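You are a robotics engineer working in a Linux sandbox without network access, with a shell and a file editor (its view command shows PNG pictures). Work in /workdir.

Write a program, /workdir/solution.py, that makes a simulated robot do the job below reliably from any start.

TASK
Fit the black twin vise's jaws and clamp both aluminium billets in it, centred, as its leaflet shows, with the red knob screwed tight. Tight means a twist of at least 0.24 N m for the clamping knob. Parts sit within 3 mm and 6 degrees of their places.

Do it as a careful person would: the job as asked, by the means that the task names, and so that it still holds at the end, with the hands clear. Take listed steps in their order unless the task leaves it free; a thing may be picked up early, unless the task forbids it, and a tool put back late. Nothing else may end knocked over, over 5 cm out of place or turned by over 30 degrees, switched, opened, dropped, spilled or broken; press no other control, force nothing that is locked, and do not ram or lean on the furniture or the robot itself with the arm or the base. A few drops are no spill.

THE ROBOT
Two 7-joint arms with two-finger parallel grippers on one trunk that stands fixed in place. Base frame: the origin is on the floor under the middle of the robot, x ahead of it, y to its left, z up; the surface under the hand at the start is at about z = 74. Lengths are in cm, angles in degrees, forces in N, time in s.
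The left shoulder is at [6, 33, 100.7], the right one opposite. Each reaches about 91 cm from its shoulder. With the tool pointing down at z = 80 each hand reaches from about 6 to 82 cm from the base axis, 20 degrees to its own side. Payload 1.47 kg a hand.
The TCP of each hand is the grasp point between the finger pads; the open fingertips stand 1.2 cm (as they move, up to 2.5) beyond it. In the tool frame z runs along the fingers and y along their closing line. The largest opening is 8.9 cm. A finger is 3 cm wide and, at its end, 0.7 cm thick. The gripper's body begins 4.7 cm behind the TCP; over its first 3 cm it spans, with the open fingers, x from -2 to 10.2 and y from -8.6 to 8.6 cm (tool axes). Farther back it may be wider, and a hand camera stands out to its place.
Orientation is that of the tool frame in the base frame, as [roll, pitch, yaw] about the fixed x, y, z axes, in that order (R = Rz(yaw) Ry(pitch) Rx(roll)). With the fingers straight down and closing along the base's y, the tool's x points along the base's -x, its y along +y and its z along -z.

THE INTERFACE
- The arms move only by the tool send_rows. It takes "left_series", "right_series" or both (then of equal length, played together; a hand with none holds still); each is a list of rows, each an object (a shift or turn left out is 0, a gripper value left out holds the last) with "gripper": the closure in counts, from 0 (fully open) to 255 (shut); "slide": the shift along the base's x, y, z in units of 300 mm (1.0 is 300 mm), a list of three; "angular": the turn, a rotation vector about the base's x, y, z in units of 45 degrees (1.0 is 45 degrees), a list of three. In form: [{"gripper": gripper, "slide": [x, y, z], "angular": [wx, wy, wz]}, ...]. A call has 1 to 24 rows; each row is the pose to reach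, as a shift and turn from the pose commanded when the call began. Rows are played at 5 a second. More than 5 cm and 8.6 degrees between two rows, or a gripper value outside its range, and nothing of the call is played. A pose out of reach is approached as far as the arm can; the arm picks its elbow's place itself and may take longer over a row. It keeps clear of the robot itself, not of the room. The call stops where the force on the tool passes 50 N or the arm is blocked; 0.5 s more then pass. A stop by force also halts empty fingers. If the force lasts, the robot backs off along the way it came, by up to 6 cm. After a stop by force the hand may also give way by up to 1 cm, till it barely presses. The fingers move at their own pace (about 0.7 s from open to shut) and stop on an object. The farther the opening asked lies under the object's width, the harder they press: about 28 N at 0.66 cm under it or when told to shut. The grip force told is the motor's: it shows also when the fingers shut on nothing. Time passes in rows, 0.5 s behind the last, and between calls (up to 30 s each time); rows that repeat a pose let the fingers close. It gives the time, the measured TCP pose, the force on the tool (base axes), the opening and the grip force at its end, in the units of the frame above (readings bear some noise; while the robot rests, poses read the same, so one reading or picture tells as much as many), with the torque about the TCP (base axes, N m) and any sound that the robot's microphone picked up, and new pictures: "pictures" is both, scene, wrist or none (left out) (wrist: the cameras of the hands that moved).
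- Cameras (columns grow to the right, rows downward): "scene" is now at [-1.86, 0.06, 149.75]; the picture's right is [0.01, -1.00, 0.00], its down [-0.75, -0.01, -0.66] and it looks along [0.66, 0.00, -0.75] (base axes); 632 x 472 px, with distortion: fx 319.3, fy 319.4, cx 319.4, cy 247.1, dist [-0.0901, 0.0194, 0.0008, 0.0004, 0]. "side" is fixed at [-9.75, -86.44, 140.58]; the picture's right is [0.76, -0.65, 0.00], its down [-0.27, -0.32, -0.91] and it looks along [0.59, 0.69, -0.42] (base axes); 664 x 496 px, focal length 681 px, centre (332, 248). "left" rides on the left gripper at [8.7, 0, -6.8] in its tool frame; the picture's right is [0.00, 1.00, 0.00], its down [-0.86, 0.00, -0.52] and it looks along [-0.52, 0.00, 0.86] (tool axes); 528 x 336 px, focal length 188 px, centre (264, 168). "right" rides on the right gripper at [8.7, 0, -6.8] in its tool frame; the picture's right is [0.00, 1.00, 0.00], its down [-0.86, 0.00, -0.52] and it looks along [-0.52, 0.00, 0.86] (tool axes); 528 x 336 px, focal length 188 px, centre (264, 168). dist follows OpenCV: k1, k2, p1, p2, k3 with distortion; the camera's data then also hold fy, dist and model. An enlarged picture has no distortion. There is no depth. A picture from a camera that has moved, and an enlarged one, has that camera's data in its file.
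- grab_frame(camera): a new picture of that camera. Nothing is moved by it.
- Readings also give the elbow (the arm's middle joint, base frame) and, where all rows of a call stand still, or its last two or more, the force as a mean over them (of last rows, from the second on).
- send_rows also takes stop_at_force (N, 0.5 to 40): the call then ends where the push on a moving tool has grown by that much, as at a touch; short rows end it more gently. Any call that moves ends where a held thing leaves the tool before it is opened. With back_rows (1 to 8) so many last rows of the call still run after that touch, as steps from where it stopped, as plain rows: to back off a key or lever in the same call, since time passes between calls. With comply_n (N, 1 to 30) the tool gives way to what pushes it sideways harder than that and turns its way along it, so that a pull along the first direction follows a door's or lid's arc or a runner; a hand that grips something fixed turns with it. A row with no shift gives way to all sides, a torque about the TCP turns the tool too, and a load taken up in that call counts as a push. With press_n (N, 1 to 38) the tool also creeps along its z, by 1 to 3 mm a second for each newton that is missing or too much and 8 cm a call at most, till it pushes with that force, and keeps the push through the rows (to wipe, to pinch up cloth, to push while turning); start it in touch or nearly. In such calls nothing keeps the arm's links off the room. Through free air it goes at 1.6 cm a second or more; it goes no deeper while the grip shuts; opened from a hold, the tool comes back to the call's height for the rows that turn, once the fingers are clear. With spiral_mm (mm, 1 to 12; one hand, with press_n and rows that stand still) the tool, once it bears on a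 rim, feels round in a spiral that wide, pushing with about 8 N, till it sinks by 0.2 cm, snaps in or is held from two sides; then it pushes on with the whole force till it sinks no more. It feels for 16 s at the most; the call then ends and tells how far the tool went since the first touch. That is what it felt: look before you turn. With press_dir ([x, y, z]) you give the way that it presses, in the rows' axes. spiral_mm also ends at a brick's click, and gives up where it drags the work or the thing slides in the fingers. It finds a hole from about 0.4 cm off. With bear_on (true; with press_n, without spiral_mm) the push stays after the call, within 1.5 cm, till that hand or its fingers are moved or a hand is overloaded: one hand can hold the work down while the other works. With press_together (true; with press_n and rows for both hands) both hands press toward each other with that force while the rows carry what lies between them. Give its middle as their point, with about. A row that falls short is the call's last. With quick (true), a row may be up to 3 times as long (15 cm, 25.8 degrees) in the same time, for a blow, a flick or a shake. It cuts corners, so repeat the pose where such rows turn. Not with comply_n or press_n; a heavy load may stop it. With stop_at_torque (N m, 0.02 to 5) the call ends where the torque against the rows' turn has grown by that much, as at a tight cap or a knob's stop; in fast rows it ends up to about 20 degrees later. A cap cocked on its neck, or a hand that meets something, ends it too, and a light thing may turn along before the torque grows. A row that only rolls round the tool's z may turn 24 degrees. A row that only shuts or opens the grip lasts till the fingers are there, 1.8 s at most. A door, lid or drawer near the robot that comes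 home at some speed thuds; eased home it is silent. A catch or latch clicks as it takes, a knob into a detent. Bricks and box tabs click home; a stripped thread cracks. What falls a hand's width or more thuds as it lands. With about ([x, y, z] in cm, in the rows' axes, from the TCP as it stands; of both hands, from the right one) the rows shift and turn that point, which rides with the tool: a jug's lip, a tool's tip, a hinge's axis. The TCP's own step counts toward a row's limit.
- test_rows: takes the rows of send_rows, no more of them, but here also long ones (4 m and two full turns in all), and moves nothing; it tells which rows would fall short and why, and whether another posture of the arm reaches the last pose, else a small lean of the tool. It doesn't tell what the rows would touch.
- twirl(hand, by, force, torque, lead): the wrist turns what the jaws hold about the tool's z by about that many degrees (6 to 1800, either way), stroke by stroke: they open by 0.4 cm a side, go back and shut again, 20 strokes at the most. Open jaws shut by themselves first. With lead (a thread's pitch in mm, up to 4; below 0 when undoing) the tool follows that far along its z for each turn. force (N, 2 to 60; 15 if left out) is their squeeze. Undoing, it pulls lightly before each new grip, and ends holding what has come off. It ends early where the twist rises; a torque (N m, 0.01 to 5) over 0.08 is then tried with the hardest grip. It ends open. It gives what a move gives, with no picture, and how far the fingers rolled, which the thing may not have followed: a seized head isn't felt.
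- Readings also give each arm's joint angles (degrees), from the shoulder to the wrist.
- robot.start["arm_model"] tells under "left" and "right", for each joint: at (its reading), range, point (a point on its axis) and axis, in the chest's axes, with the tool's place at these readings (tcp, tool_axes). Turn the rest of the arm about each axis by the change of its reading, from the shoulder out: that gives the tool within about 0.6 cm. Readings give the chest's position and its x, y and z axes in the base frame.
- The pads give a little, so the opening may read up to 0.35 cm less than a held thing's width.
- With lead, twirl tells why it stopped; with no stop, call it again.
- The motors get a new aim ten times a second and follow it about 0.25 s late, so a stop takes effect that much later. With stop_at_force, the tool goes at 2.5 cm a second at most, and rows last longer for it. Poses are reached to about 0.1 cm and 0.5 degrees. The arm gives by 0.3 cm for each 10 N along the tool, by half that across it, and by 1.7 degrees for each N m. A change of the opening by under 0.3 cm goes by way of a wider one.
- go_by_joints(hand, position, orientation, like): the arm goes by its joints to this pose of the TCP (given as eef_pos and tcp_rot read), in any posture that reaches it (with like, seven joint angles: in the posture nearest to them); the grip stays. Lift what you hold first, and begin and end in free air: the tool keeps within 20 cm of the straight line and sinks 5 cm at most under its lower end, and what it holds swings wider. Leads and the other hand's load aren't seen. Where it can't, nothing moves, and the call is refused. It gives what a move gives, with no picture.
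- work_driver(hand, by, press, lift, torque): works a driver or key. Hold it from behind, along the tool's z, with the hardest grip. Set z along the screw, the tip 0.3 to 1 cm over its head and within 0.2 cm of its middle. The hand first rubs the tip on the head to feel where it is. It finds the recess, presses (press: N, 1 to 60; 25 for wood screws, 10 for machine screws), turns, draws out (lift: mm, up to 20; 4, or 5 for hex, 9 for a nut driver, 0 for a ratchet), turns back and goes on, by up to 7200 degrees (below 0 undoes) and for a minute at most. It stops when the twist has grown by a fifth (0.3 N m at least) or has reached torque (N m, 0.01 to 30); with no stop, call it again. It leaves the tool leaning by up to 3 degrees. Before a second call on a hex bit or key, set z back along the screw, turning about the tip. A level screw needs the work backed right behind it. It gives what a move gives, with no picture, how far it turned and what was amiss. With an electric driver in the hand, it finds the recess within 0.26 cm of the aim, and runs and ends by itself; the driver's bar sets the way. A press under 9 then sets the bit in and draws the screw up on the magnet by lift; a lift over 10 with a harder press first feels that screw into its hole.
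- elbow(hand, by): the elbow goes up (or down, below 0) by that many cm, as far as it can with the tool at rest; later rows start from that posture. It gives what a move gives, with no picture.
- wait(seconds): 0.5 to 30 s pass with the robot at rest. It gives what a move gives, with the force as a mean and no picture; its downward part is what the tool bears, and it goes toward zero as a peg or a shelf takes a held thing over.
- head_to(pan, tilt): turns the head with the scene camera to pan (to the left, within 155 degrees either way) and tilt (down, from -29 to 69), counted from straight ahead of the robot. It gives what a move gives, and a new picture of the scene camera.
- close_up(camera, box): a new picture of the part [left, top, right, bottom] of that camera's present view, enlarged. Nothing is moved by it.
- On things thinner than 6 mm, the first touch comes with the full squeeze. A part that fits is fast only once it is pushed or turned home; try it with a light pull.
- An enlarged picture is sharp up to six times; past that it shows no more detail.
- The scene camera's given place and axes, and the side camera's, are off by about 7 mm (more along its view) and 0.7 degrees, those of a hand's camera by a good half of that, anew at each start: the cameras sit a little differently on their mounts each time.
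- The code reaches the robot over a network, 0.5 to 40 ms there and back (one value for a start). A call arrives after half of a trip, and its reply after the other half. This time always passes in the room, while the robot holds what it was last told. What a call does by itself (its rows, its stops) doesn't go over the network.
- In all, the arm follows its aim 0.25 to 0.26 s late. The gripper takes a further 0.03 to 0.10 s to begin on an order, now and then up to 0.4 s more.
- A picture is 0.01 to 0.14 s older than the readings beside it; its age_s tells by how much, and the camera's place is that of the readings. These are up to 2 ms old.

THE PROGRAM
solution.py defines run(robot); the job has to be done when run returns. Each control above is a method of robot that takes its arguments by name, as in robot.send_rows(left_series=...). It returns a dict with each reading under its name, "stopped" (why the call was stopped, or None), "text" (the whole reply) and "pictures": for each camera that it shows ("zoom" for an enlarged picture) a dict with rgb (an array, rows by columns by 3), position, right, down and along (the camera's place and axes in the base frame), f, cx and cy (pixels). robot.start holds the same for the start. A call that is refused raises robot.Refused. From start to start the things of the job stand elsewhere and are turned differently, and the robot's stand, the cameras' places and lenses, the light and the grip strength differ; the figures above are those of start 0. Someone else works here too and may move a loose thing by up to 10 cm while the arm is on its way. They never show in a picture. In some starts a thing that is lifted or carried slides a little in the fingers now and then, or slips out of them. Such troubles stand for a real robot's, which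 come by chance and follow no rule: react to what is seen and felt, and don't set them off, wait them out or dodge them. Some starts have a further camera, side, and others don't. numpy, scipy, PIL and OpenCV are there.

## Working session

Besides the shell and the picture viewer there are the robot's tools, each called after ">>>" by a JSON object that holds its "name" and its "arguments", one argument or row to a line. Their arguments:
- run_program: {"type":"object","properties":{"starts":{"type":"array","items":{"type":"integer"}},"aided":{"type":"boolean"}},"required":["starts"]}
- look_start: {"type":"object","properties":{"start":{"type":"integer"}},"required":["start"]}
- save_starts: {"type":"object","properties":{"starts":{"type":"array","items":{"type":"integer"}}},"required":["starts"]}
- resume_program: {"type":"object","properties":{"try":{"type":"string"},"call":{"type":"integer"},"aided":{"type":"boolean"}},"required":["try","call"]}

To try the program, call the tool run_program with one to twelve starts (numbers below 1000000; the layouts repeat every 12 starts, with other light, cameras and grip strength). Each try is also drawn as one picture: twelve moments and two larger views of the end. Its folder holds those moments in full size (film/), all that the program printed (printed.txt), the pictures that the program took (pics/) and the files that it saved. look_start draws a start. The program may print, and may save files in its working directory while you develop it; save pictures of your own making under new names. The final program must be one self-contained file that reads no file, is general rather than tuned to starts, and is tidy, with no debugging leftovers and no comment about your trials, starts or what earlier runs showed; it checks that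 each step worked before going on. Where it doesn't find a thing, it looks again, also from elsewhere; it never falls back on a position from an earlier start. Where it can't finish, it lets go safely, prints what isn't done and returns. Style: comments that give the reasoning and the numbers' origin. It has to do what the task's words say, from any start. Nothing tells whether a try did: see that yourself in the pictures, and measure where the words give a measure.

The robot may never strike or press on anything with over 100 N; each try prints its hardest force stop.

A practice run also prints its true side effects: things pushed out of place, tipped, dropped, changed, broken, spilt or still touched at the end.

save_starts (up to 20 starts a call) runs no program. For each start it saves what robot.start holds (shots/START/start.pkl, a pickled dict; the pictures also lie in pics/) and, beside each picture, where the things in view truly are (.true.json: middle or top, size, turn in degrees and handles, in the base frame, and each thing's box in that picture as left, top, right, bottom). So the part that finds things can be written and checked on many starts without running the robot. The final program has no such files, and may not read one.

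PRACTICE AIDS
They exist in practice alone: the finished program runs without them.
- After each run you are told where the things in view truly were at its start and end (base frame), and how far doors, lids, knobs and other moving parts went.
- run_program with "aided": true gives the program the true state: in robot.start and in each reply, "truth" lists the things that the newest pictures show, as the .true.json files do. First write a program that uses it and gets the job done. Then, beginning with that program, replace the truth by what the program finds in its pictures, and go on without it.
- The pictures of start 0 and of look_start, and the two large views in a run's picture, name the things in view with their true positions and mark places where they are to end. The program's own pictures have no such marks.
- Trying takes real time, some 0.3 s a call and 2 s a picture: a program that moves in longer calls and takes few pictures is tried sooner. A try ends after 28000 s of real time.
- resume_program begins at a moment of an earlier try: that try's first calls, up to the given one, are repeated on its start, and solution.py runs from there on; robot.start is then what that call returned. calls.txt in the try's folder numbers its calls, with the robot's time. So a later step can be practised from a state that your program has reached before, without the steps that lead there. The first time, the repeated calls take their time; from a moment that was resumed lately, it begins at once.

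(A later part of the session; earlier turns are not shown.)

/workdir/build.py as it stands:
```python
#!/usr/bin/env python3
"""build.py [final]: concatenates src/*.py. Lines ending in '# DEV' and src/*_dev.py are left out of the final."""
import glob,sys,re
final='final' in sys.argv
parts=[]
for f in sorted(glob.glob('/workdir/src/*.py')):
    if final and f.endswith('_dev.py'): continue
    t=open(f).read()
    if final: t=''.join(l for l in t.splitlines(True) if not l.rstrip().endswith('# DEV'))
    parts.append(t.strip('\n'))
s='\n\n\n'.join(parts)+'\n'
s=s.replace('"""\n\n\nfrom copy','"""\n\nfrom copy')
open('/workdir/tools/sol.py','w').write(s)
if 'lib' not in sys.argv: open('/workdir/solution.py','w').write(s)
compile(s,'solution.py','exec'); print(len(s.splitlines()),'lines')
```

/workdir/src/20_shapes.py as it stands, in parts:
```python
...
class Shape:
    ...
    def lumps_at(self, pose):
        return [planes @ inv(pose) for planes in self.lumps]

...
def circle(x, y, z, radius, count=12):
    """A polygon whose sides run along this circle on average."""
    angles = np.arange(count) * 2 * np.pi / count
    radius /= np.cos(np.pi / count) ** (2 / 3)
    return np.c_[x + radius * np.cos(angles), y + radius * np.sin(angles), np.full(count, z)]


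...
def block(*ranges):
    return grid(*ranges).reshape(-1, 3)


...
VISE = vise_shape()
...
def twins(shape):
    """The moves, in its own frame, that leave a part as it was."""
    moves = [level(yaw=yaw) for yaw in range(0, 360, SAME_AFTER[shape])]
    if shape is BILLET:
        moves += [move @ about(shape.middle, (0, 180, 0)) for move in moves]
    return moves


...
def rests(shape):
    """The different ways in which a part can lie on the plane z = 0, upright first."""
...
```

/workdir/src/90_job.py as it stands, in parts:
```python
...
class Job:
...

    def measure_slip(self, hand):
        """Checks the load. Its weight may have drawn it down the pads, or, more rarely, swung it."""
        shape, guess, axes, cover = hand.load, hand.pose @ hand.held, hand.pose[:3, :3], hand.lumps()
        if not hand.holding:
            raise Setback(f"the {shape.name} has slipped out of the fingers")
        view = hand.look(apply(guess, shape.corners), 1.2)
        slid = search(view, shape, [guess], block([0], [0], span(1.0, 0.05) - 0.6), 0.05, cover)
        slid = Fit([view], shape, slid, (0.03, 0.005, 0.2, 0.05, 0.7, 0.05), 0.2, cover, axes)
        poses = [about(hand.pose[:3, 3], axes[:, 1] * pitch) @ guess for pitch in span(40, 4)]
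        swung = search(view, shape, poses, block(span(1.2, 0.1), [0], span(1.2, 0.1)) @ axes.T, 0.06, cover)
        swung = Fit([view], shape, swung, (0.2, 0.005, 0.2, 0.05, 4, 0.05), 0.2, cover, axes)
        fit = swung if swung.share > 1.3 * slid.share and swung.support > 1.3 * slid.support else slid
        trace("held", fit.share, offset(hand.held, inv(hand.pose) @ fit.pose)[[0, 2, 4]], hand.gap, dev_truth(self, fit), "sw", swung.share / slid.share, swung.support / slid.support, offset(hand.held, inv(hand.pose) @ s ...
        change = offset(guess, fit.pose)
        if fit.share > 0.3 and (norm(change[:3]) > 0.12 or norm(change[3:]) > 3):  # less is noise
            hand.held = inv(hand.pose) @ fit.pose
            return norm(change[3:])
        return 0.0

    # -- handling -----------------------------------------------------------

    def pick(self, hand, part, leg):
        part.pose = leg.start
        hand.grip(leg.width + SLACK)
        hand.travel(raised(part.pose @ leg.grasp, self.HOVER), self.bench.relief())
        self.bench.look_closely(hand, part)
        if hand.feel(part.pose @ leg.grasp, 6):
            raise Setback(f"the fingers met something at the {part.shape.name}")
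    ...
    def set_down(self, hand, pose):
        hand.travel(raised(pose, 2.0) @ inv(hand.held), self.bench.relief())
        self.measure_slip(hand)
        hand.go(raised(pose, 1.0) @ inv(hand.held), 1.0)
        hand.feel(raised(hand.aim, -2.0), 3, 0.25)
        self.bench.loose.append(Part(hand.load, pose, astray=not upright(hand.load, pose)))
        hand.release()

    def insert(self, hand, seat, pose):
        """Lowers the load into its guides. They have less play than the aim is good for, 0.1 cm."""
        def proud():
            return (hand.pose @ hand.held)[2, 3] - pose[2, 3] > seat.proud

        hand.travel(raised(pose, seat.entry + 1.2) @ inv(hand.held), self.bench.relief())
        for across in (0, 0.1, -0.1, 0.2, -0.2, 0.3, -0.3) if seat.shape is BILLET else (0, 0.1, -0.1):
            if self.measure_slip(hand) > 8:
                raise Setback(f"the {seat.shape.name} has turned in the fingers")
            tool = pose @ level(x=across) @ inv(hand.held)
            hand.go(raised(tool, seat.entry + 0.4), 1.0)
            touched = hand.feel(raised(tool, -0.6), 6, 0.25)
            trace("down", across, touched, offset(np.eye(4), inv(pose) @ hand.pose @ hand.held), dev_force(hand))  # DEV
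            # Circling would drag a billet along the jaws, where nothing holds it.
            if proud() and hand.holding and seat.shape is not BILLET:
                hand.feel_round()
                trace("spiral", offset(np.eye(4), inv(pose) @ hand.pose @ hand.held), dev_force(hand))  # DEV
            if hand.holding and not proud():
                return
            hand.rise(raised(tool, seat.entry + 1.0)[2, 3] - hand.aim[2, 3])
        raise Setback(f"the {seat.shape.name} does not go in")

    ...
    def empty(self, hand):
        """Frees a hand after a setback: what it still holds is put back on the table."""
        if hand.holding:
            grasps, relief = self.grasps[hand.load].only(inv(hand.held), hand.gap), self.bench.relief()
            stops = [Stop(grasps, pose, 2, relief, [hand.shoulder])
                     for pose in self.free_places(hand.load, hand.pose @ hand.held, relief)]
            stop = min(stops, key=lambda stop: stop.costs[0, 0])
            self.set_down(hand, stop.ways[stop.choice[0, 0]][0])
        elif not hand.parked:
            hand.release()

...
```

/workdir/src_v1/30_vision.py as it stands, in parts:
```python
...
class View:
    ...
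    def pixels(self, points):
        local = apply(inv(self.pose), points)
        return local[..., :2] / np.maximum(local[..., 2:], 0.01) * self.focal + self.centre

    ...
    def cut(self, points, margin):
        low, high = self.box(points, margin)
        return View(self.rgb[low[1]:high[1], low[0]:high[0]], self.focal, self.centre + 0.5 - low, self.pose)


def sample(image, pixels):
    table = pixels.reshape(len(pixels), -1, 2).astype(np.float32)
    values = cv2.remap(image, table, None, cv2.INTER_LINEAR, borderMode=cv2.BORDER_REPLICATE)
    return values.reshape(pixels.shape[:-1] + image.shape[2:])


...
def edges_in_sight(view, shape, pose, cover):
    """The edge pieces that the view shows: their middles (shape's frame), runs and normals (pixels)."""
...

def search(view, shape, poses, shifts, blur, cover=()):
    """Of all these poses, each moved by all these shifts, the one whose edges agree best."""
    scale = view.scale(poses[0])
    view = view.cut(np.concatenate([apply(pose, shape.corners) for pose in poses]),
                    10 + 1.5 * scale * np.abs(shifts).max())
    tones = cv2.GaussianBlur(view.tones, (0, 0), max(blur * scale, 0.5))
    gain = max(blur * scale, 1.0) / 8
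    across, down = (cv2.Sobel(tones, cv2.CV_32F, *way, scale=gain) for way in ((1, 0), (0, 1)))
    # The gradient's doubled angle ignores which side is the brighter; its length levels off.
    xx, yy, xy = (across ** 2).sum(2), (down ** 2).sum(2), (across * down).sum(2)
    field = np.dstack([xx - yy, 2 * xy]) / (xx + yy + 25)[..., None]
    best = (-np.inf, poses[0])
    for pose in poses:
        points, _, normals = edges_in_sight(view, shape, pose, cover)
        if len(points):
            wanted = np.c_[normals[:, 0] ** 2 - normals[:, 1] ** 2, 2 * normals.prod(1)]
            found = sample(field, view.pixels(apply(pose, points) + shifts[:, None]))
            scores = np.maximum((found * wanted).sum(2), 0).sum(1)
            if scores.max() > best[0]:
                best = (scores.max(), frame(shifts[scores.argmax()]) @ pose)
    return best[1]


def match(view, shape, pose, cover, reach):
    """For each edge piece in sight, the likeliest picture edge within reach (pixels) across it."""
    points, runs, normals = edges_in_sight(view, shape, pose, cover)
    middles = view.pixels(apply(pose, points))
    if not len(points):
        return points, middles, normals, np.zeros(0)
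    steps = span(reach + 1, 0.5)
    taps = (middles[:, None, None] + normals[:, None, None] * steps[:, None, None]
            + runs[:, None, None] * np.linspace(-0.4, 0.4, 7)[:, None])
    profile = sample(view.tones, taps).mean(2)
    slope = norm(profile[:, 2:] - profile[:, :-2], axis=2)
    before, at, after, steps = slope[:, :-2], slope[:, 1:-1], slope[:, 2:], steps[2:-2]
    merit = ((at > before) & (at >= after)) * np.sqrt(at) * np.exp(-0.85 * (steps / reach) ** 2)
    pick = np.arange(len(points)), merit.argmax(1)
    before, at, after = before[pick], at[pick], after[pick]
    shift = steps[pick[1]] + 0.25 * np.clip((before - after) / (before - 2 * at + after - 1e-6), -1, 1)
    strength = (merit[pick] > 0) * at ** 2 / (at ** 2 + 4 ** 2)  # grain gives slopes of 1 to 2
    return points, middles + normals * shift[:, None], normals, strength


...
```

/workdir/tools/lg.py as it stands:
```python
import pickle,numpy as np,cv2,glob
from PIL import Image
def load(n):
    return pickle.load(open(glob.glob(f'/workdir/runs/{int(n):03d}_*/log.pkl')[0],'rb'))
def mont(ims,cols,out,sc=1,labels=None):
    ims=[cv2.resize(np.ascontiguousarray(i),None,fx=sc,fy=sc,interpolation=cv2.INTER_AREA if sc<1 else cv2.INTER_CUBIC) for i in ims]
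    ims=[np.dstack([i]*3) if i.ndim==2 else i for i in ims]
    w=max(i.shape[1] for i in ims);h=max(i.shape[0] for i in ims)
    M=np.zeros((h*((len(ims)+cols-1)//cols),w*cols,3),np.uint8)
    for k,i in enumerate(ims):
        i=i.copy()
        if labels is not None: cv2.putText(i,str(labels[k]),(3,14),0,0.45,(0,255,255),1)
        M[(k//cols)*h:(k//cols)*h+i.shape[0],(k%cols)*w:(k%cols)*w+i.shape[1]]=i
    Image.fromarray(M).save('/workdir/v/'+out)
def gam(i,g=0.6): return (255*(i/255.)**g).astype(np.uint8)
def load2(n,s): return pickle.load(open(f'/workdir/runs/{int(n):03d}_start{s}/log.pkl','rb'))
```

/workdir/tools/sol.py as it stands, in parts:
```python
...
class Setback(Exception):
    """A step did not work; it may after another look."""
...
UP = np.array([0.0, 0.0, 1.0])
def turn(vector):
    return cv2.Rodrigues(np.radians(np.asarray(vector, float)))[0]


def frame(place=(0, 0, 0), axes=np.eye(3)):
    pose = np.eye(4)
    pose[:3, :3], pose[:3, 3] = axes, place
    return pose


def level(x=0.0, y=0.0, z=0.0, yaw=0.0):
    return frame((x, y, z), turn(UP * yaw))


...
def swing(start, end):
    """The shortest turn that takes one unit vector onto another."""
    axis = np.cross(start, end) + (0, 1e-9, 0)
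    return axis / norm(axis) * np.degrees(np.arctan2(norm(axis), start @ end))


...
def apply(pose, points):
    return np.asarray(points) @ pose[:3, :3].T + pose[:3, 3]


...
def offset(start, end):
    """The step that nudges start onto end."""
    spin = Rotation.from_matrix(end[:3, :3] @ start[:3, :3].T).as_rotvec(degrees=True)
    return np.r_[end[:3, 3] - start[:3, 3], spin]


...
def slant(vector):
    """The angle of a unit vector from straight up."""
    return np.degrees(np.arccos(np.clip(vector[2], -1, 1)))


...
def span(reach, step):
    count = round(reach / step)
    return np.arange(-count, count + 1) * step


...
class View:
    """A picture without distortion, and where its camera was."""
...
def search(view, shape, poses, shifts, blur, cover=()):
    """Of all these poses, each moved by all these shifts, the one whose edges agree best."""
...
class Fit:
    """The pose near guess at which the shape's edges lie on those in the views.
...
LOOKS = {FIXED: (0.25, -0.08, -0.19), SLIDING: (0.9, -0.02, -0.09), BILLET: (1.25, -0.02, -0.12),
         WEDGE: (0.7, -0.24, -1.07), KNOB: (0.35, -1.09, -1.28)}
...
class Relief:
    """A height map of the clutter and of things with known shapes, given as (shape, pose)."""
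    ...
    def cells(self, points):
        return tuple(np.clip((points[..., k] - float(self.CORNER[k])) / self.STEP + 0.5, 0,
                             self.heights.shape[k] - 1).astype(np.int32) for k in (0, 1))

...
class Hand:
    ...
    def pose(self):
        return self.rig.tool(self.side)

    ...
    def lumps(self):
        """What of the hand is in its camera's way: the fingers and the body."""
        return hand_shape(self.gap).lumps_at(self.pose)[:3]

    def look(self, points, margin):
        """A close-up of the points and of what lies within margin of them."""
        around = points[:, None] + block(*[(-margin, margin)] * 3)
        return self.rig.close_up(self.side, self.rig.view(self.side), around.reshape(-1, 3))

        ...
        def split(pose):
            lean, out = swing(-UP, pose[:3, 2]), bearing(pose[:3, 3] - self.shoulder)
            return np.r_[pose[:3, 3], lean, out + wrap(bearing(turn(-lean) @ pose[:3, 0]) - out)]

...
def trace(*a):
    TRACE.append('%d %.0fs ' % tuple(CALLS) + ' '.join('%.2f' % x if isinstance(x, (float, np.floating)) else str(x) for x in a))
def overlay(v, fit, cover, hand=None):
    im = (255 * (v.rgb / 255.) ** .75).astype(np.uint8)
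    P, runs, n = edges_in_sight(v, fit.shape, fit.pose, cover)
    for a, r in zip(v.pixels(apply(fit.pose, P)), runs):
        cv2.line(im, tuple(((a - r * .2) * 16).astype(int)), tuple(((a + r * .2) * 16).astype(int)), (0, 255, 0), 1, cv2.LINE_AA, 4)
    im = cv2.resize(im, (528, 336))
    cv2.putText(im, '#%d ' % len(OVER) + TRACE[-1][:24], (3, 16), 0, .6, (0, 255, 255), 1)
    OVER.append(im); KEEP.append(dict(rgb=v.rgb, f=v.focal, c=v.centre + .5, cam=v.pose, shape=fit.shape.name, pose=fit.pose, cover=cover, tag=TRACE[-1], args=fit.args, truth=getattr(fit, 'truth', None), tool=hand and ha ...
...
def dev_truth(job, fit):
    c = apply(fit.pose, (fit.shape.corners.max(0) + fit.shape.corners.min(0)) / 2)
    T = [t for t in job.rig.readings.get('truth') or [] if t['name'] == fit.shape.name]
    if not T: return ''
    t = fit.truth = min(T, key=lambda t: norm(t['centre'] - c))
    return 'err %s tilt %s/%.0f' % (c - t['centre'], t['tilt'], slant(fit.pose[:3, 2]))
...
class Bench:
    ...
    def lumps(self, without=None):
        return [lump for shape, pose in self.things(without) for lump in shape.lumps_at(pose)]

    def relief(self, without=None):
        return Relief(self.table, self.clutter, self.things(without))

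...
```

```bash
cd /workdir && python3 - <<'E'
import re
p='src/90_job.py'; s=open(p).read()
a=s.index('    def measure_slip'); b=s.index('    # -- handling')
s=s[:a]+'''    def measure_slip(self, hand):
        """Checks the load: its weight may have drawn it down the pads."""
        shape, guess, axes, cover = hand.load, hand.pose @ hand.held, hand.pose[:3, :3], hand.lumps()
        if not hand.holding:
            raise Setback(f"the {shape.name} has slipped out of the fingers")
        view = hand.look(apply(guess, shape.corners), 1.2)
        slid = search(view, shape, [guess], block([0], [0], span(1.0, 0.05) - 0.6), 0.05, cover)
        fit = Fit([view], shape, slid, (0.03, 0.005, 0.2, 0.05, 0.7, 0.05), 0.2, cover, axes)
        trace("held", fit.share, offset(hand.held, inv(hand.pose) @ fit.pose)[[0, 2, 4]], hand.gap, dev_truth(self, fit)); overlay(view, fit, cover, hand)  # DEV
        change = offset(guess, fit.pose)
        if fit.share > 0.3 and (norm(change[:3]) > 0.12 or norm(change[3:]) > 3):  # less is noise
            hand.held = inv(hand.pose) @ fit.pose

'''+s[b:]
s=s.replace('''            if self.measure_slip(hand) > 8:
                raise Setback(f"the {seat.shape.name} has turned in the fingers")
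''','''            self.measure_slip(hand)
''')
s=s.replace("stop.ways[stop.choice[0, 0]][0]","stop.poses[stop.choice[0, 0]]")
open(p,'w').write(s)
E
python3 build.py; grep -h twirl runs/013_start12[0-5]/trace.txt | cut -c1-330; grep -h -A6 -B8 SETBACK runs/013_start12[1-9]/trace.txt | cut -c1-220 | head -120
```

```text
1417 lines
377 437s twirl 980.00 None [68.12 -3.   88.2 ] 5.25
378 500s twirl 900.00 None [68.03 -2.88 87.95] 5.25
379 537s STOP twirl the twist at the wrist rose to the torque asked for
379 537s twirl 300.00 the twist at the wrist rose to the torque asked for [67.99 -2.98 87.8 ] 5.31
331 448s twirl 940.00 None [68.01 -3.05 88.17] 5.23
332 512s twirl 910.00 None [67.86 -3.04 88.07] 5.28
333 549s STOP twirl the twist at the wrist rose to the torque asked for
333 549s twirl 326.00 the twist at the wrist rose to the torque asked for [67.95 -2.85 88.05] 5.28
442 498s twirl 980.00 None [68.01 -3.01 88.01] 5.67
443 560s twirl 900.00 None [67.99 -3.   87.72] 5.67
444 597s STOP twirl the twist at the wrist rose to the torque asked for
444 597s twirl 300.00 the twist at the wrist rose to the torque asked for [67.98 -2.95 87.66] 5.66
365 479s twirl 940.00 None [67.9  -2.98 88.07] 5.25
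366 543s twirl 910.00 None [67.95 -3.03 87.89] 5.25
367 585s STOP twirl the twist at the wrist rose to the torque asked for
367 585s twirl 312.00 the twist at the wrist rose to the torque asked for [67.91 -2.96 87.76] 5.25
325 439s twirl 950.00 None [68.02 -3.   88.28] 5.61
326 501s twirl 910.00 None [67.98 -3.03 87.9 ] 5.70
327 538s STOP twirl the twist at the wrist rose to the torque asked for
327 538s twirl 325.00 the twist at the wrist rose to the torque asked for [68.   -3.02 87.75] 5.64
85 95s found brass wedge 0.75 [54] [66.53 14.23 68.64]
85 95s found clamping knob 0.63 [34] [ 81.19 -29.68  74.  ]
85 95s plan fixed jaw 1.88 1 7.00 0.01 [ 62.47 -20.23  73.97] [ 67.98 -11.99  79.97]
89 104s close 0.65 [50, 43] [ 0.   -0.05  0.01  0.12 -0.    0.11]
91 108s gripped 6.99 [ 0.6 -0.8 -0.7] [-0.05 -0.07 -0.07 -0.13  0.1   0.06]
93 108s grasp 0.63 [ 0.06 -0.    0.  ] 0.01 err [ 0.02  0.01 -0.01] tilt 0/0
95 113s STOP send_rows stopped in row 15 (right hand): the held thing left the tool; the commanded pose is now the measured one
95 113s TEXT stopped in row 15 (right hand): the held thing left the tool; the commanded pose is now the measured one
95 113s SETBACK the right arm stopped: stopped in row 15 (right hand): the held thing left the tool; the commanded pose is now the measured one [('fixed jaw', [55.8, 5.5, 75.1], 0), ('fixed jaw', [66.1, -27.0, 75.1], 180
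109 119s found fixed jaw 0.73 [92, 46] [55.77  5.34 73.89]
109 119s found fixed jaw 0.59 [47, 63] [  66.36  -26.96 -165.79]
109 119s found sliding jaw 0.81 [78, 35] [ 74.46 -23.27  87.55]
109 119s found sliding jaw 0.79 [32, 72] [  55.86   15.31 -102.42]
109 119s found aluminium billet 0.83 [54] [ 79.98 -11.2    4.56]
109 119s found aluminium billet 0.79 [66] [75.38 16.57 30.  ]
--
274 290s held 0.85 [ 0.05 -0.03  0.18] 7.01 err [0.03 0.02 0.03] tilt 0/0 sw 1.03 1.03 [ 0.06 -0.04  0.32]
276 293s down 0.20 True [ 0.16 -0.02  0.79 -0.    0.08  0.1 ] [-0.3  0.2 -1.5]
279 294s held 0.86 [ 0.05 -0.03  0.21] 7.01 err [ 0.04 -0.04  0.01] tilt 0/0 sw 1.03 1.03 [ 0.07 -0.04  0.36]
281 296s down -0.20 True [-0.27 -0.03  0.8  -0.    0.18  0.2 ] [-1.6  0.  -2.6]
284 297s held 0.86 [ 0.05 -0.03  0.19] 7.01 err [-0.01 -0.09  0.03] tilt 0/0 sw 1.02 1.02 [ 0.07 -0.04  0.32]
286 299s down 0.30 True [ 0.32 -0.01  0.78 -0.    0.08  0.1 ] [ 0.1 -0.9 -0.9]
289 300s held 0.86 [ 0.05 -0.03  0.21] 7.01 err [ 0.01 -0.03  0.01] tilt 0/0 sw 1.03 1.03 [ 0.07 -0.04  0.36]
291 303s down -0.30 True [-0.29  0.03  0.79 -0.    0.18  0.2 ] [-0.4  0.6 -1.5]
292 304s SETBACK the aluminium billet does not go in [('aluminium billet', [75.3, 16.5, 75.7], 0), ('aluminium billet', [68.0, -7.8, 84.9], 0)]
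296 308s held 0.83 [ 0.03 -0.01  0.07] 7.01 err [0.01 0.05 0.02] tilt 0/0 sw 1.03 1.03 [ 0.05 -0.02  0.19]
313 319s found aluminium billet 0.79 [66] [75.38 16.56 30.02]
313 319s found aluminium billet 0.69 [63] [53.11 -5.02 -0.3 ]
313 319s found brass wedge 0.75 [54] [66.55 14.24 68.62]
313 319s found clamping knob 0.60 [33] [ 81.19 -29.68  78.  ]
313 319s plan aluminium billet 2.18 1 7.00 0.07 [53.11 -5.02 73.97] [67.99 -8.12 81.37]
--
340 348s held 0.84 [-0.   -0.01 -0.38] 6.98 err [-0.05 -0.06  0.07] tilt 0/0 sw 1.00 1.00 [-0.   -0.01 -0.41]
342 350s down 0.20 True [ 0.23 -0.02  0.84  0.1  -0.06 -0.3 ] [ 0.4 -0.5 -1.3]
345 351s held 0.86 [-0.   -0.02 -0.41] 6.98 err [ 0.03 -0.01  0.09] tilt 0/0 sw 1.00 1.00 [-0.   -0.01 -0.47]
347 353s down -0.20 True [-0.15 -0.08  0.85  0.1  -0.06 -0.3 ] [-0.7  0.2 -1.4]
350 354s held 0.86 [-0.   -0.01 -0.4 ] 6.98 err [-0.05 -0.07  0.04] tilt 0/0 sw 1.00 1.00 [-0.   -0.01 -0.45]
352 357s down 0.30 True [ 0.22 -0.04  0.84  0.1  -0.06 -0.3 ] [ 0.  -0.2 -2.4]
355 358s held 0.87 [-0.   -0.01 -0.41] 6.98 err [-0.   -0.01  0.09] tilt 0/0 sw 1.00 1.00 [-0.01 -0.01 -0.46]
357 360s down -0.30 True [-0.3  -0.02  0.85  0.1   0.04 -0.2 ] [ 0.1  0.4 -2.8]
358 361s SETBACK the aluminium billet does not go in [('aluminium billet', [75.3, 16.5, 75.7], 0), ('aluminium billet', [68.0, -7.9, 84.8], 0)]
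360 365s STOP send_rows stopped in row 13 (right hand): the held thing left the tool; the commanded pose is now the measured one
360 365s TEXT stopped in row 13 (right hand): the held thing left the tool; the commanded pose is now the measured one
--
92 99s found sliding jaw 0.87 [54, 85] [ 53.15  15.44 -72.34]
92 99s found sliding jaw 0.81 [74, 40] [ 57.4  -30.23  98.94]
92 99s found aluminium billet 0.84 [54] [ 75.64 -21.1  158.35]
92 99s found aluminium billet 0.80 [53] [ 78.78  13.87 152.78]
92 99s found brass wedge 0.81 [58] [68.5  12.23 81.51]
92 99s found clamping knob 0.64 [35] [ 77.   -30.46  58.  ]
92 99s plan fixed jaw 2.00 1 7.00 0.01 [ 61.94 -21.7   73.84] [ 68.04 -11.99  79.84]
96 108s close 0.02 [2, 2] [ -0.52   0.09  -0.     0.     0.   172.12]
96 108s SETBACK the fixed jaw is not where it was [('fixed jaw', [57.7, 2.7, 75.1], 0), ('fixed jaw', [52.9, -21.2, 75.1], 0)]
115 115s found fixed jaw 0.74 [42, 91] [ 53.02 -20.96 -88.02]
115 115s found fixed jaw 0.73 [89, 43] [57.68  2.51 64.35]
115 115s found sliding jaw 0.88 [53, 86] [ 53.16  15.43 -72.42]
115 115s found sliding jaw 0.84 [76, 47] [ 57.42 -30.23  98.78]
115 115s found aluminium billet 0.83 [53] [ 75.65 -21.08 158.32]
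115 115s found aluminium billet 0.80 [53] [ 78.79  13.87 152.79]
--
84 96s found sliding jaw 0.78 [69, 48] [ 69.36 -21.66 115.89]
84 96s found sliding jaw 0.76 [47, 60] [ 70.07  22.73 -59.18]
84 96s found aluminium billet 0.80 [66] [75.22 14.2  19.31]
84 96s found aluminium billet 0.79 [61] [ 78.91 -20.92  33.5 ]
84 96s found brass wedge 0.84 [53] [66.18 11.69 97.37]
84 96s found clamping knob 0.61 [34] [ 71.78 -30.52  82.  ]
84 96s plan fixed jaw 1.98 1 7.00 0.05 [ 57.5  -16.14  73.85] [ 68.01 -11.99  79.85]
88 104s close 0.17 [10, 14] [  -0.37    0.14    0.01   -0.03   -0.02 -179.59]
88 104s SETBACK the fixed jaw is not where it was [('fixed jaw', [56.7, 11.5, 75.1], 0), ('fixed jaw', [52.5, -14.0, 75.1], 0)]
100 111s found fixed jaw 0.79 [96, 56] [56.75 11.32 93.05]
100 111s found fixed jaw 0.70 [51, 97] [  52.73  -13.85 -115.94]
100 111s found sliding jaw 0.78 [69, 44] [ 69.37 -21.66 116.32]
100 111s found sliding jaw 0.76 [47, 60] [ 70.08  22.72 -59.17]
100 111s found aluminium billet 0.80 [62] [ 78.92 -20.91  33.5 ]
100 111s found aluminium billet 0.79 [65] [75.22 14.2  19.33]
--
195 225s found aluminium billet 0.80 [62] [ 78.91 -20.91  33.48]
195 225s found aluminium billet 0.79 [65] [75.21 14.2  19.32]
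195 225s found brass wedge 0.85 [54] [66.18 11.69 97.4 ]
195 225s found clamping knob 0.63 [35] [ 71.78 -30.53  70.  ]
195 225s plan sliding jaw 6.70 1 7.00 0.02 [ 69.36 -21.66  73.85] [68.01 -5.15 79.85]
200 233s close 0.77 [61, 33] [-0.07 -0.02  0.01 -0.07 -0.04 -0.21]
202 238s gripped 6.99 [-1.   0.9  0. ] [-0.05  0.02 -0.05  0.3  -0.17  0.31]
204 238s grasp 0.62 [-0.05  0.   -0.  ] 0.02 err [ 0.01 -0.08 -0.12] tilt 0/0
205 239s SETBACK the sliding jaw did not come along [('sliding jaw', [68.0, -1.0, 81.1], 0), ('sliding jaw', [69.3, -21.7, 75.1], 0)]
218 247s found sliding jaw 0.78 [69, 44] [ 69.4  -21.74 117.41]
218 247s found aluminium billet 0.80 [62] [ 78.91 -20.91  33.47]
218 247s found aluminium billet 0.79 [65] [75.21 14.21 19.29]
218 247s found brass wedge 0.85 [54] [66.18 11.69 97.43]
218 247s found clamping knob 0.63 [35] [ 71.79 -30.53  70.  ]
218 247s plan sliding jaw 5.75 1 7.00 0.03 [ 69.4  -21.74  73.85] [68.01 -5.15 79.85]
--
197 242s slid [-0.2  -0.02 -0.01 -0.1  -0.35  0.09] [-2.7  3.5 -1.1]
201 244s placed sliding jaw 0.88 [-0.19 -0.04  0.06  0.09  2.31 -0.05] err [ 0.05 -0.05 -0.04] tilt 0/2
213 252s found aluminium billet 0.83 [67] [ 82.5  -14.02  -5.87]
213 252s found aluminium billet 0.78 [58] [73.62 12.46 24.33]
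213 252s found brass wedge 0.77 [46] [ 75.62  24.78 102.03]
213 252s found clamping knob 0.61 [35] [ 63.12 -23.81  82.  ]
213 252s plan aluminium billet 3.07 0 7.00 10.06 [73.62 12.46 73.9 ] [68.02  2.12 81.3 ]
218 264s close 0.24 [12] [ 0.49  0.64 -0.   -0.    0.02 -5.65]
218 264s SETBACK the aluminium billet is not where it was [('aluminium billet', [78.0, 15.6, 75.7], 0), ('aluminium billet', [82.4, -13.9, 75.7], 0)]
230 272s found aluminium billet 0.84 [67] [ 82.5  -14.    -5.82]
230 272s found aluminium billet 0.77 [64] [78.13 15.64 18.64]
230 272s found brass wedge 0.77 [47] [ 75.61  24.8  102.12]
230 272s found clamping knob 0.62 [36] [ 63.11 -23.8   82.  ]
230 272s plan aluminium billet 3.01 0 7.00 20.07 [78.13 15.64 73.9 ] [68.02  2.12 81.3 ]
235 284s close 0.81 [54] [-0.14  0.04 -0.01  0.05 -0.1   0.23]
--
180 205s found aluminium billet 0.86 [47] [ 79.53 -10.73  29.14]
180 205s found brass wedge 0.77 [55] [75.92 23.18 88.55]
180 205s found clamping knob 0.68 [38] [ 67.1 -23.5  82. ]
180 205s plan sliding jaw 5.20 1 7.00 4.00 [ 77.2  -20.3   73.99] [67.98 -5.14 79.99]
184 213s close 0.70 [36, 27] [ 0.09  0.03 -0.01  0.08  0.01  0.02]
186 218s gripped 7.12 [-1.8  0.   1.5] [-0.03 -0.07 -0.01 -0.18  0.01  0.05]
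188 218s grasp 0.29 [0.04 0.   0.  ] 0.24 err [-0.02  0.02  0.22] tilt 0/4
194 226s held 0.46 [ -1.61  -0.15 -29.44] 7.12 err [-0.03 -1.14  0.12] tilt 4/29 sw 1.36 1.70 [ -1.61  -0.15 -29.44]
194 226s SETBACK the sliding jaw has turned in the fingers [('sliding jaw', [68.0, -1.0, 81.1], 0), ('sliding jaw', [68.1, -5.1, 82.5], 4)]
199 233s held 0.25 [1.15 1.32 5.93] 7.12 err [ 0.41 -0.35 -0.91] tilt 30/6 sw 2.32 2.32 [1.15 1.32 5.93]
214 244s found sliding jaw 0.85 [79, 50] [ 54.37  -6.16 135.53]
214 244s found aluminium billet 0.87 [71] [74.19 13.3  -6.85]
```

```bash
cd /workdir/tools && cat > drops.py <<'E'
from off import *
SH={s.name:s for s in LOOKS}
def un(d):
    v=View(d['rgb'],d['f'],d['c'],d['cam']); v.fingers=d['fingers']; return v
def samples(runs=('014',)):
    for r in runs:
        for f in sorted(glob.glob(f'/workdir/runs/{r}_start*/drops.pkl')):
            for k,d in enumerate(pickle.load(open(f,'rb'))):
                d['id']=f.split('start')[1].split('/')[0]+'.%d'%k
                yield d
def truth(d):
    T=[t for t in d['truth']+d['T1'] if t['name']==d['shape']]
    return min(T,key=lambda t:norm(t['centre']-d['spot'])) if T else None
if __name__=='__main__':
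    ims=[];lab=[]
    for d in samples():
        t=truth(d)
        print(d['id'],d['shape'],d['drop'][:3,3],d['spot'],t and (t['centre'],t['tilt'],t['yaw']))
        ims.append(d['views'][1]['rgb']); lab.append(d['id']+' '+d['shape'][:9])
    mont([gam(cv2.resize(i,(528,336)),.75) for i in ims],7,'a.png',.5,lab)
    print(t)
E
python3 drops.py
```

```text
120.0 aluminium billet [73.35 -2.6  85.56] [81.09 -5.05 76.2 ] ([81.8, -5.2, 76.2], 90, -95.0)
120.1 sliding jaw [ 69.74 -10.65  85.66] [53.7  -2.17 75.1 ] ([53.5, -1.6, 75.1], 0, -27.0)
120.2 fixed jaw [69.93 -2.76 88.62] [ 86.16 -14.02  75.1 ] ([84.9, -13.2, 75.1], 180, 0.0)
120.3 brass wedge [68.59  8.8  85.26] [81.49 10.49 75.3 ] ([80.4, 10.9, 75.3], 76, 123.0)
120.4 aluminium billet [ 70.84 -15.12  85.36] [ 76.8 -23.8  75.7] ([77.8, -23.9, 75.7], 180, 155.0)
120.5 fixed jaw [71.99  9.54 85.42] [79.73 23.94 75.1 ] ([80.0, 23.4, 75.1], 180, -123.0)
120.6 sliding jaw [ 66.99 -15.34  85.67] [ 67.72 -28.3   75.2 ] ([68.0, -28.4, 75.2], 128, 134.0)
122.0 aluminium billet [69.5  -8.34 84.99] [68.38 -6.19 82.1 ] ([69.2, -7.6, 82.1], 5, -170.0)
122.1 brass wedge [63.8  -2.87 85.02] [47.47  5.39 75.6 ] ([46.1, 4.6, 75.6], 180, 14.0)
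122.2 sliding jaw [67.86  0.2  88.34] [66.87 -2.01 81.5 ] ([66.0, -0.6, 81.5], 126, 80.0)
122.3 aluminium billet [73.08  2.68 85.58] [76.2   4.22 75.7 ] ([77.0, 3.8, 75.7], 180, 164.0)
122.4 sliding jaw [69.65 -9.09 88.32] [68.42 -9.07 84.8 ] ([69.5, -8.9, 84.8], 5, -48.0)
122.5 fixed jaw [66.85 -4.85 88.4 ] [52.23 -2.17 75.1 ] ([52.9, -2.3, 75.1], 0, 10.0)
122.6 clamping knob [63.88 -5.37 83.61] [59.66  1.18 75.8 ] ([59.8, 0.3, 75.8], 180, 153.0)
122.7 fixed jaw [67.17  2.54 88.22] [63.52  0.29 83.2 ] ([64.7, 1.1, 83.2], 87, -83.0)
123.0 clamping knob [ 66.21 -15.84  83.63] [ 69.59 -16.8   75.6 ] ([71.0, -17.0, 75.6], 75, -107.0)
123.1 sliding jaw [68.77 -6.53 88.33] [ 53.65 -13.77  75.3 ] ([54.6, -12.4, 75.3], 90, 45.0)
123.2 aluminium billet [67.29  9.   85.28] [62.27 20.15 75.7 ] ([63.1, 19.9, 75.7], 180, 117.0)
123.3 fixed jaw [67.52 -9.88 88.59] [ 71.09 -11.04  81.7 ] ([69.6, -9.9, 81.7], 24, 89.0)
123.4 brass wedge [64.1  -5.67 85.56] [ 56.64 -10.23  75.6 ] ([55.8, -10.2, 75.6], 180, 40.0)
123.5 aluminium billet [ 74.   -11.01  84.89] [ 75.96 -11.54  75.7 ] ([77.1, -10.6, 75.7], 0, 11.0)
123.6 sliding jaw [69.11  2.66 88.33] [69.04  3.59 81.4 ] ([68.5, 2.1, 81.4], 5, -41.0)
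123.7 fixed jaw [63.74  0.15 85.19] [57.   -5.17 75.6 ] ([58.5, -5.6, 75.6], 129, -49.0)
125.0 clamping knob [ 71.92 -13.98  83.83] [ 73.74 -19.    75.6 ] ([73.8, -18.3, 75.6], 75, -90.0)
125.1 aluminium billet [ 72.33 -13.98  85.3 ] [ 80.93 -12.75  75.7 ] ([80.5, -13.4, 75.7], 180, 147.0)
125.2 brass wedge [68.66  7.3  85.16] [70.54 11.1  76.1 ] ([69.8, 11.8, 76.1], 79, -55.0)
125.3 sliding jaw [67.85  0.86 88.2 ] [77.57 -9.98 75.2 ] ([76.6, -10.5, 75.2], 128, 177.0)
125.4 fixed jaw [ 67.36 -14.66  86.14] [ 74.25 -30.77  75.1 ] ([74.5, -30.4, 75.1], 0, -149.0)
125.5 sliding jaw [68.21 -3.38 88.24] [83.15 -2.27 75.2 ] ([83.5, -2.4, 75.2], 128, -2.0)
127.0 aluminium billet [72.06  3.03 85.6 ] [79.48  6.36 75.7 ] ([79.2, 7.1, 75.7], 180, -153.0)
127.1 fixed jaw [74.04 -2.36 85.8 ] [83.46 -3.15 75.1 ] ([83.0, -3.3, 75.1], 180, -163.0)
127.2 sliding jaw [66.18  8.83 85.63] [66.07 22.79 75.1 ] ([66.0, 23.3, 75.1], 180, 86.0)
127.3 sliding jaw [ 70.4  -15.01  85.63] [ 67.76 -26.49  75.1 ] ([68.5, -25.3, 75.1], 0, 62.0)
127.4 fixed jaw [65.59  9.1  85.76] [67.74 21.79 75.1 ] ([67.6, 20.3, 75.1], 180, 81.0)
127.5 brass wedge [67.01  7.54 85.15] [68.16 15.71 75.6 ] ([67.4, 16.4, 75.6], 0, -122.0)
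127.6 aluminium billet [68.9   7.78 84.99] [65.67 12.75 77.3 ] ([65.1, 13.2, 77.3], 149, -9.0)
129.0 brass wedge [68.1   7.81 85.51] [72.76 14.4  76.5 ] ([73.1, 13.7, 76.5], 90, -71.0)
129.1 sliding jaw [64.18 -2.68 85.81] [59.27  0.14 75.2 ] ([57.9, -0.3, 75.2], 128, -136.0)
129.2 fixed jaw [66.78  5.04 87.83] [83.82 -0.65 75.1 ] ([82.9, 0.3, 75.1], 180, -109.0)
129.3 aluminium billet [74.29  0.14 85.5 ] [84.6   5.54 75.7 ] ([84.4, 6.3, 75.7], 180, -132.0)
129.4 aluminium billet [72.81 -0.19 84.57] [77.1   4.11 75.7 ] ([77.6, 5.2, 75.7], 180, 176.0)
129.5 sliding jaw [ 67.49 -15.31  85.75] [ 66.39 -30.46  75.1 ] ([66.0, -30.0, 75.1], 0, 2.0)
{'name': 'sliding jaw', 'centre': [66.0, -30.0, 75.1], 'size': [2.5, 7.0, 2.2], 'yaw': 2.0, 'tilt': 0, 'foot_top_z': [74.0, 76.2]}
```

View /workdir/v/a.png

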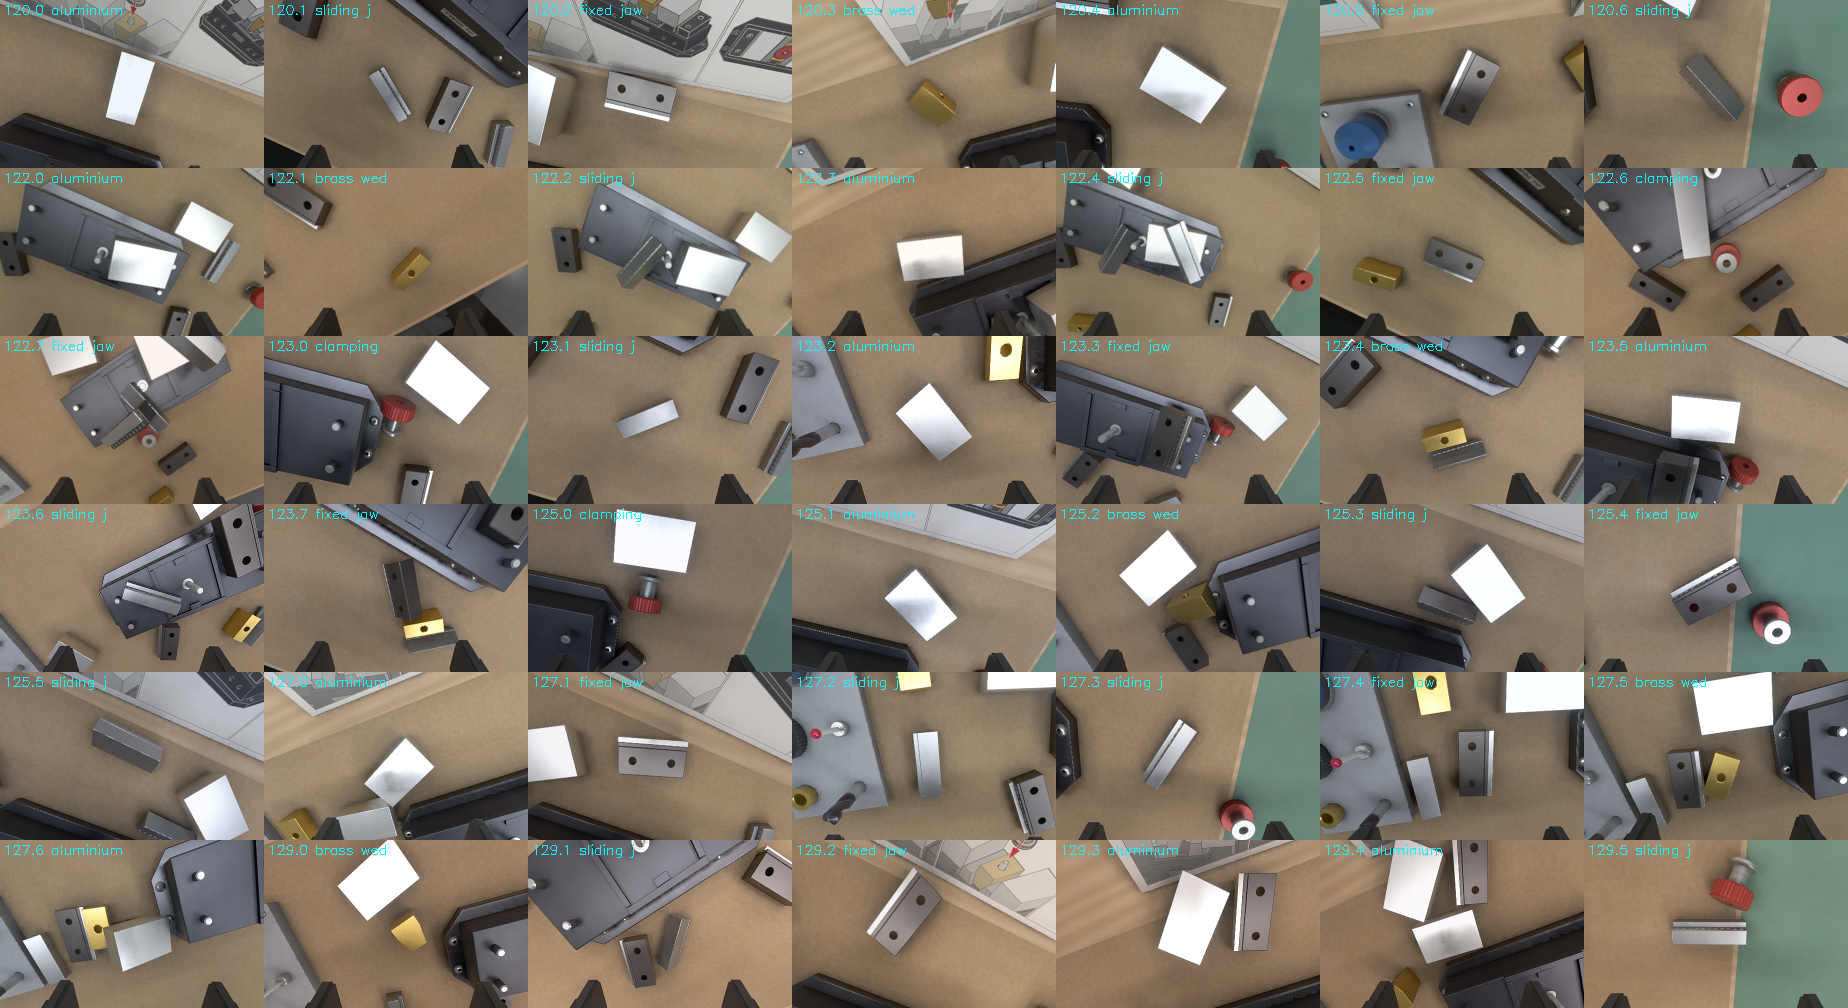

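```bash
cd /workdir && python3 - <<'E'
p='src/30_vision.py'; s=open(p).read()
a=s.index('def search('); b=s.index('def match(')
s=s[:a]+'''def edge_field(view, blur):
    """The direction of the picture's edges, spread over blur pixels."""
    tones = cv2.GaussianBlur(view.tones, (0, 0), max(blur, 0.5))
    across, down = (cv2.Sobel(tones, cv2.CV_32F, *way, scale=max(blur, 1) / 8) for way in ((1, 0), (0, 1)))
    # The gradient's doubled angle ignores which side is the brighter; its length levels off at 1.
    xx, yy, xy = (across ** 2).sum(2), (down ** 2).sum(2), (across * down).sum(2)
    return np.dstack([xx - yy, 2 * xy]) / (xx + yy + 25)[..., None]


def agreement(view, field, shape, pose, shifts, cover=()):
    """For each shift of the pose and each edge piece in sight: how well the field agrees, 0 to 1."""
    points, _, normals = edges_in_sight(view, shape, pose, cover)
    if not len(points):
        return np.zeros((len(shifts), 0))
    wanted = np.c_[normals[:, 0] ** 2 - normals[:, 1] ** 2, 2 * normals.prod(1)]
    return np.maximum((sample(field, view.pixels(apply(pose, points) + shifts[:, None])) * wanted).sum(2), 0)


def search(view, shape, poses, shifts, blur, cover=()):
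    """Of all these poses, each moved by all these shifts, the one whose edges agree best within blur cm."""
    scale = view.scale(poses[0])
    view = view.cut(np.concatenate([apply(pose, shape.corners) for pose in poses]),
                    10 + 1.5 * scale * np.abs(shifts).max())
    field = edge_field(view, blur * scale)
    scores = np.array([agreement(view, field, shape, pose, shifts, cover).sum(1) for pose in poses])
    pose, shift = np.unravel_index(scores.argmax(), scores.shape)
    return frame(shifts[shift]) @ poses[pose] if scores.any() else poses[0]


'''+s[b:]
open(p,'w').write(s)
E
python3 build.py lib; cd tools; cat > r1.py <<'E'
from drops import *
import sys,time
from multiprocessing import Pool
cv2.setNumThreads(1)
def attitudes(shape, step):
    """tilts all round"""
    n=int(41253/step**2); k=np.arange(n)+.5; z=1-2*k/n; a=k*2.39996
    downs=[-r[2,:3] for r in rests(shape)]+list(np.c_[np.sqrt(1-z*z)*np.cos(a),np.sqrt(1-z*z)*np.sin(a),z])
    found=np.zeros((0,3)); out=[]
    for d in downs:
        if (found@d<np.cos(np.radians(0.6*step))).all():
            found=np.r_[found,[t[:3,:3]@d for t in twins(shape)]]
            out+=[level(yaw=y)@frame(axes=turn(swing(d,-UP)))@frame(-shape.middle) for y in range(0,360,step)]
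    return out
def scene(d):
    st=d['state']; things=[(VISE,st['vise'])]+[(SH[n],p) for n,p in st['loose']]
    table=st['vise'][2,3]-6
    return Relief(table,st['clutter']*0,things),[l for s,p in things for l in s.lumps_at(p)]
def coarse(d,step=15,blur=.15):
    shape=SH[d['shape']]; views=[un(v) for v in d['views']]; place=d['spot']; relief,cover=scene(d)
    fields=[edge_field(v,blur*v.scale(frame(place))) for v in views]
    skin=shape.skin(0.6); flat=block(span(3,.25),span(3,.25),[0]); ways=circle(0,0,0,1,8)
    C=[];tot=0
    for att in attitudes(shape,step):
        pts=apply(att,skin); P=(place+pts+flat[:,None]).astype(np.float32)
        gaps=P[...,2]-relief.heights[relief.cells(P)]
        drop=gaps.min(1)
        ok=((gaps<drop[:,None]+0.9).astype(np.float32)@(pts@ways.T>0).astype(np.float32)>0).all(1)
        if not ok.any(): continue
        sh=(flat-drop[:,None]*UP)[ok]; pose=frame(place)@att; tot+=ok.sum()
        A=np.concatenate([agreement(v,f,shape,pose,sh) for v,f in zip(views,fields)],1)
        sc=(A-.25).sum(1); i=sc.argmax()
        C.append((sc[i],A[i].mean(),frame(sh[i])@pose))
    C.sort(key=lambda c:-c[0])
    return C,tot
def good(d,pose,tp=.35,ta=10):
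    t=truth(d); shape=SH[d['shape']]
    return norm(apply(pose,shape.middle)-t['centre'])<tp and min(abs(slant((pose@w)[:3,2])-t['tilt']) for w in twins(shape))<ta
def job(d):
    t0=time.time(); C,tot=coarse(d); t1=time.time()
    r=[i for i,c in enumerate(C) if good(d,c[2],.6,14)]
    print(d['id'],d['shape'],len(C),tot,'%.0fs'%(t1-t0),r[:5],['%.0f/%.2f'%c[:2] for c in C[:3]],flush=True)
    return d['id'],C[:100]
if __name__=='__main__':
    with Pool(2) as p: R=dict(p.imap(job,({k:v for k,v in d.items() if k not in('before','after')} for d in samples())))
    pickle.dump(R,open('coarse.pkl','wb'))
E
OMP_NUM_THREADS=1 OPENBLAS_NUM_THREADS=1 timeout 570 python3 r1.py
```

```text
1423 lines
120.0 aluminium billet 824 515000 17s [0, 1, 33, 34] ['63/0.65', '63/0.65', '52/0.53']
120.1 sliding jaw 1836 757855 25s [0, 3, 7, 17, 65] ['109/0.80', '92/0.76', '89/0.73']
120.2 fixed jaw 1376 860000 33s [6, 12, 15, 21, 40] ['146/0.83', '127/0.80', '115/0.68']
120.3 brass wedge 2288 1430000 28s [0, 1, 2, 3, 5] ['64/0.59', '49/0.51', '46/0.50']
120.4 aluminium billet 824 515000 18s [0, 1, 6, 7, 454] ['73/0.69', '73/0.69', '70/0.65']
120.5 fixed jaw 1376 860000 36s [1, 7, 11, 14, 18] ['137/0.77', '108/0.76', '97/0.63']
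120.6 sliding jaw 2761 707949 26s [1, 3, 4, 10, 16] ['63/0.55', '59/0.67', '59/0.59']
122.0 aluminium billet 1614 369277 17s [0, 1, 2, 4, 5] ['75/0.68', '61/0.59', '61/0.59']
122.1 brass wedge 2288 1430000 29s [0, 1, 3, 4, 5] ['101/0.77', '101/0.77', '65/0.57']
122.2 sliding jaw 4385 611975 27s [2, 3, 7, 8, 15] ['55/0.58', '54/0.61', '52/0.61']
122.3 aluminium billet 1073 282845 15s [0, 1, 38, 39, 48] ['87/0.74', '87/0.74', '48/0.50']
122.4 sliding jaw 4323 808669 30s [] ['52/0.50', '50/0.48', '50/0.50']
122.6 clamping knob 519 221525 4s [0, 1, 2, 3, 4] ['51/0.78', '51/0.78', '51/0.78']
122.5 fixed jaw 1376 860000 36s [0, 1, 8, 9, 82] ['110/0.67', '99/0.64', '90/0.58']
123.0 clamping knob 550 136894 3s [0, 2, 3, 4, 22] ['30/0.50', '23/0.48', '22/0.43']
122.7 fixed jaw 3437 478356 33s [0, 1, 5, 9, 11] ['77/0.56', '72/0.56', '55/0.51']
123.1 sliding jaw 1240 775000 27s [0, 15, 19, 27, 30] ['72/0.76', '66/0.57', '63/0.71']
123.2 aluminium billet 947 514919 19s [0, 1, 20, 21, 61] ['94/0.78', '94/0.78', '56/0.56']
123.3 fixed jaw 4362 566073 35s [0, 1, 2, 3, 6] ['115/0.67', '82/0.56', '81/0.60']
123.4 brass wedge 2363 1429885 31s [0, 1, 2, 3, 4] ['91/0.72', '91/0.72', '71/0.60']
123.5 aluminium billet 1123 272560 15s [0, 1, 2, 3, 7] ['64/0.61', '64/0.61', '52/0.57']
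123.6 sliding jaw 4344 825529 28s [1, 2, 3, 4, 6] ['91/0.75', '85/0.67', '82/0.70']
125.0 clamping knob 543 205035 3s [1, 3, 7, 8, 12] ['29/0.55', '26/0.46', '25/0.47']
123.7 fixed jaw 1693 838505 34s [0, 4, 8, 11, 12] ['68/0.57', '65/0.49', '62/0.55']
125.1 aluminium billet 829 515076 18s [0, 1, 3, 7, 8] ['90/0.76', '90/0.76', '64/0.59']
125.2 brass wedge 3384 444863 19s [0, 1, 2, 4, 6] ['41/0.48', '37/0.44', '30/0.44']
125.3 sliding jaw 2040 662310 25s [0, 5, 9, 15, 17] ['50/0.58', '48/0.50', '46/0.47']
125.4 fixed jaw 1376 860000 37s [0, 4, 5, 8, 10] ['142/0.83', '103/0.67', '100/0.75']
125.5 sliding jaw 1240 775000 25s [0, 2, 4, 6, 9] ['66/0.71', '60/0.55', '57/0.58']
127.0 aluminium billet 1237 466884 17s [0, 1, 11, 12, 21] ['93/0.79', '93/0.79', '69/0.68']
127.1 fixed jaw 1376 860000 34s [1, 7, 27, 43, 56] ['134/0.84', '111/0.81', '106/0.65']
127.2 sliding jaw 1240 775000 24s [0, 1, 3, 6, 7] ['70/0.72', '64/0.72', '64/0.69']
127.3 sliding jaw 4270 655628 26s [] ['40/0.45', '36/0.42', '32/0.40']
127.4 fixed jaw 2363 842362 33s [2, 14, 17, 25, 27] ['92/0.60', '87/0.60', '86/0.64']
127.5 brass wedge 2862 1147627 22s [0, 1, 3, 5, 6] ['91/0.76', '91/0.76', '73/0.69']
127.6 aluminium billet 1169 354830 13s [1, 36, 83, 89, 147] ['53/0.55', '47/0.52', '44/0.48']
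129.0 brass wedge 3126 922312 22s [0, 1, 2, 3, 4] ['63/0.62', '47/0.50', '46/0.52']
129.1 sliding jaw 3935 584929 25s [0, 3, 10, 12, 33] ['61/0.67', '57/0.51', '57/0.52']
129.3 aluminium billet 824 515000 20s [0, 1, 11, 18, 19] ['75/0.73', '75/0.73', '58/0.61']
129.4 aluminium billet 1066 356823 17s [0, 1, 2, 8, 9] ['71/0.68', '71/0.68', '65/0.64']
129.2 fixed jaw 1376 860000 42s [3, 8, 15, 24, 28] ['111/0.78', '108/0.65', '105/0.68']
129.5 sliding jaw 1240 775000 26s [1, 2, 5, 6, 7] ['93/0.76', '93/0.76', '88/0.71']
```

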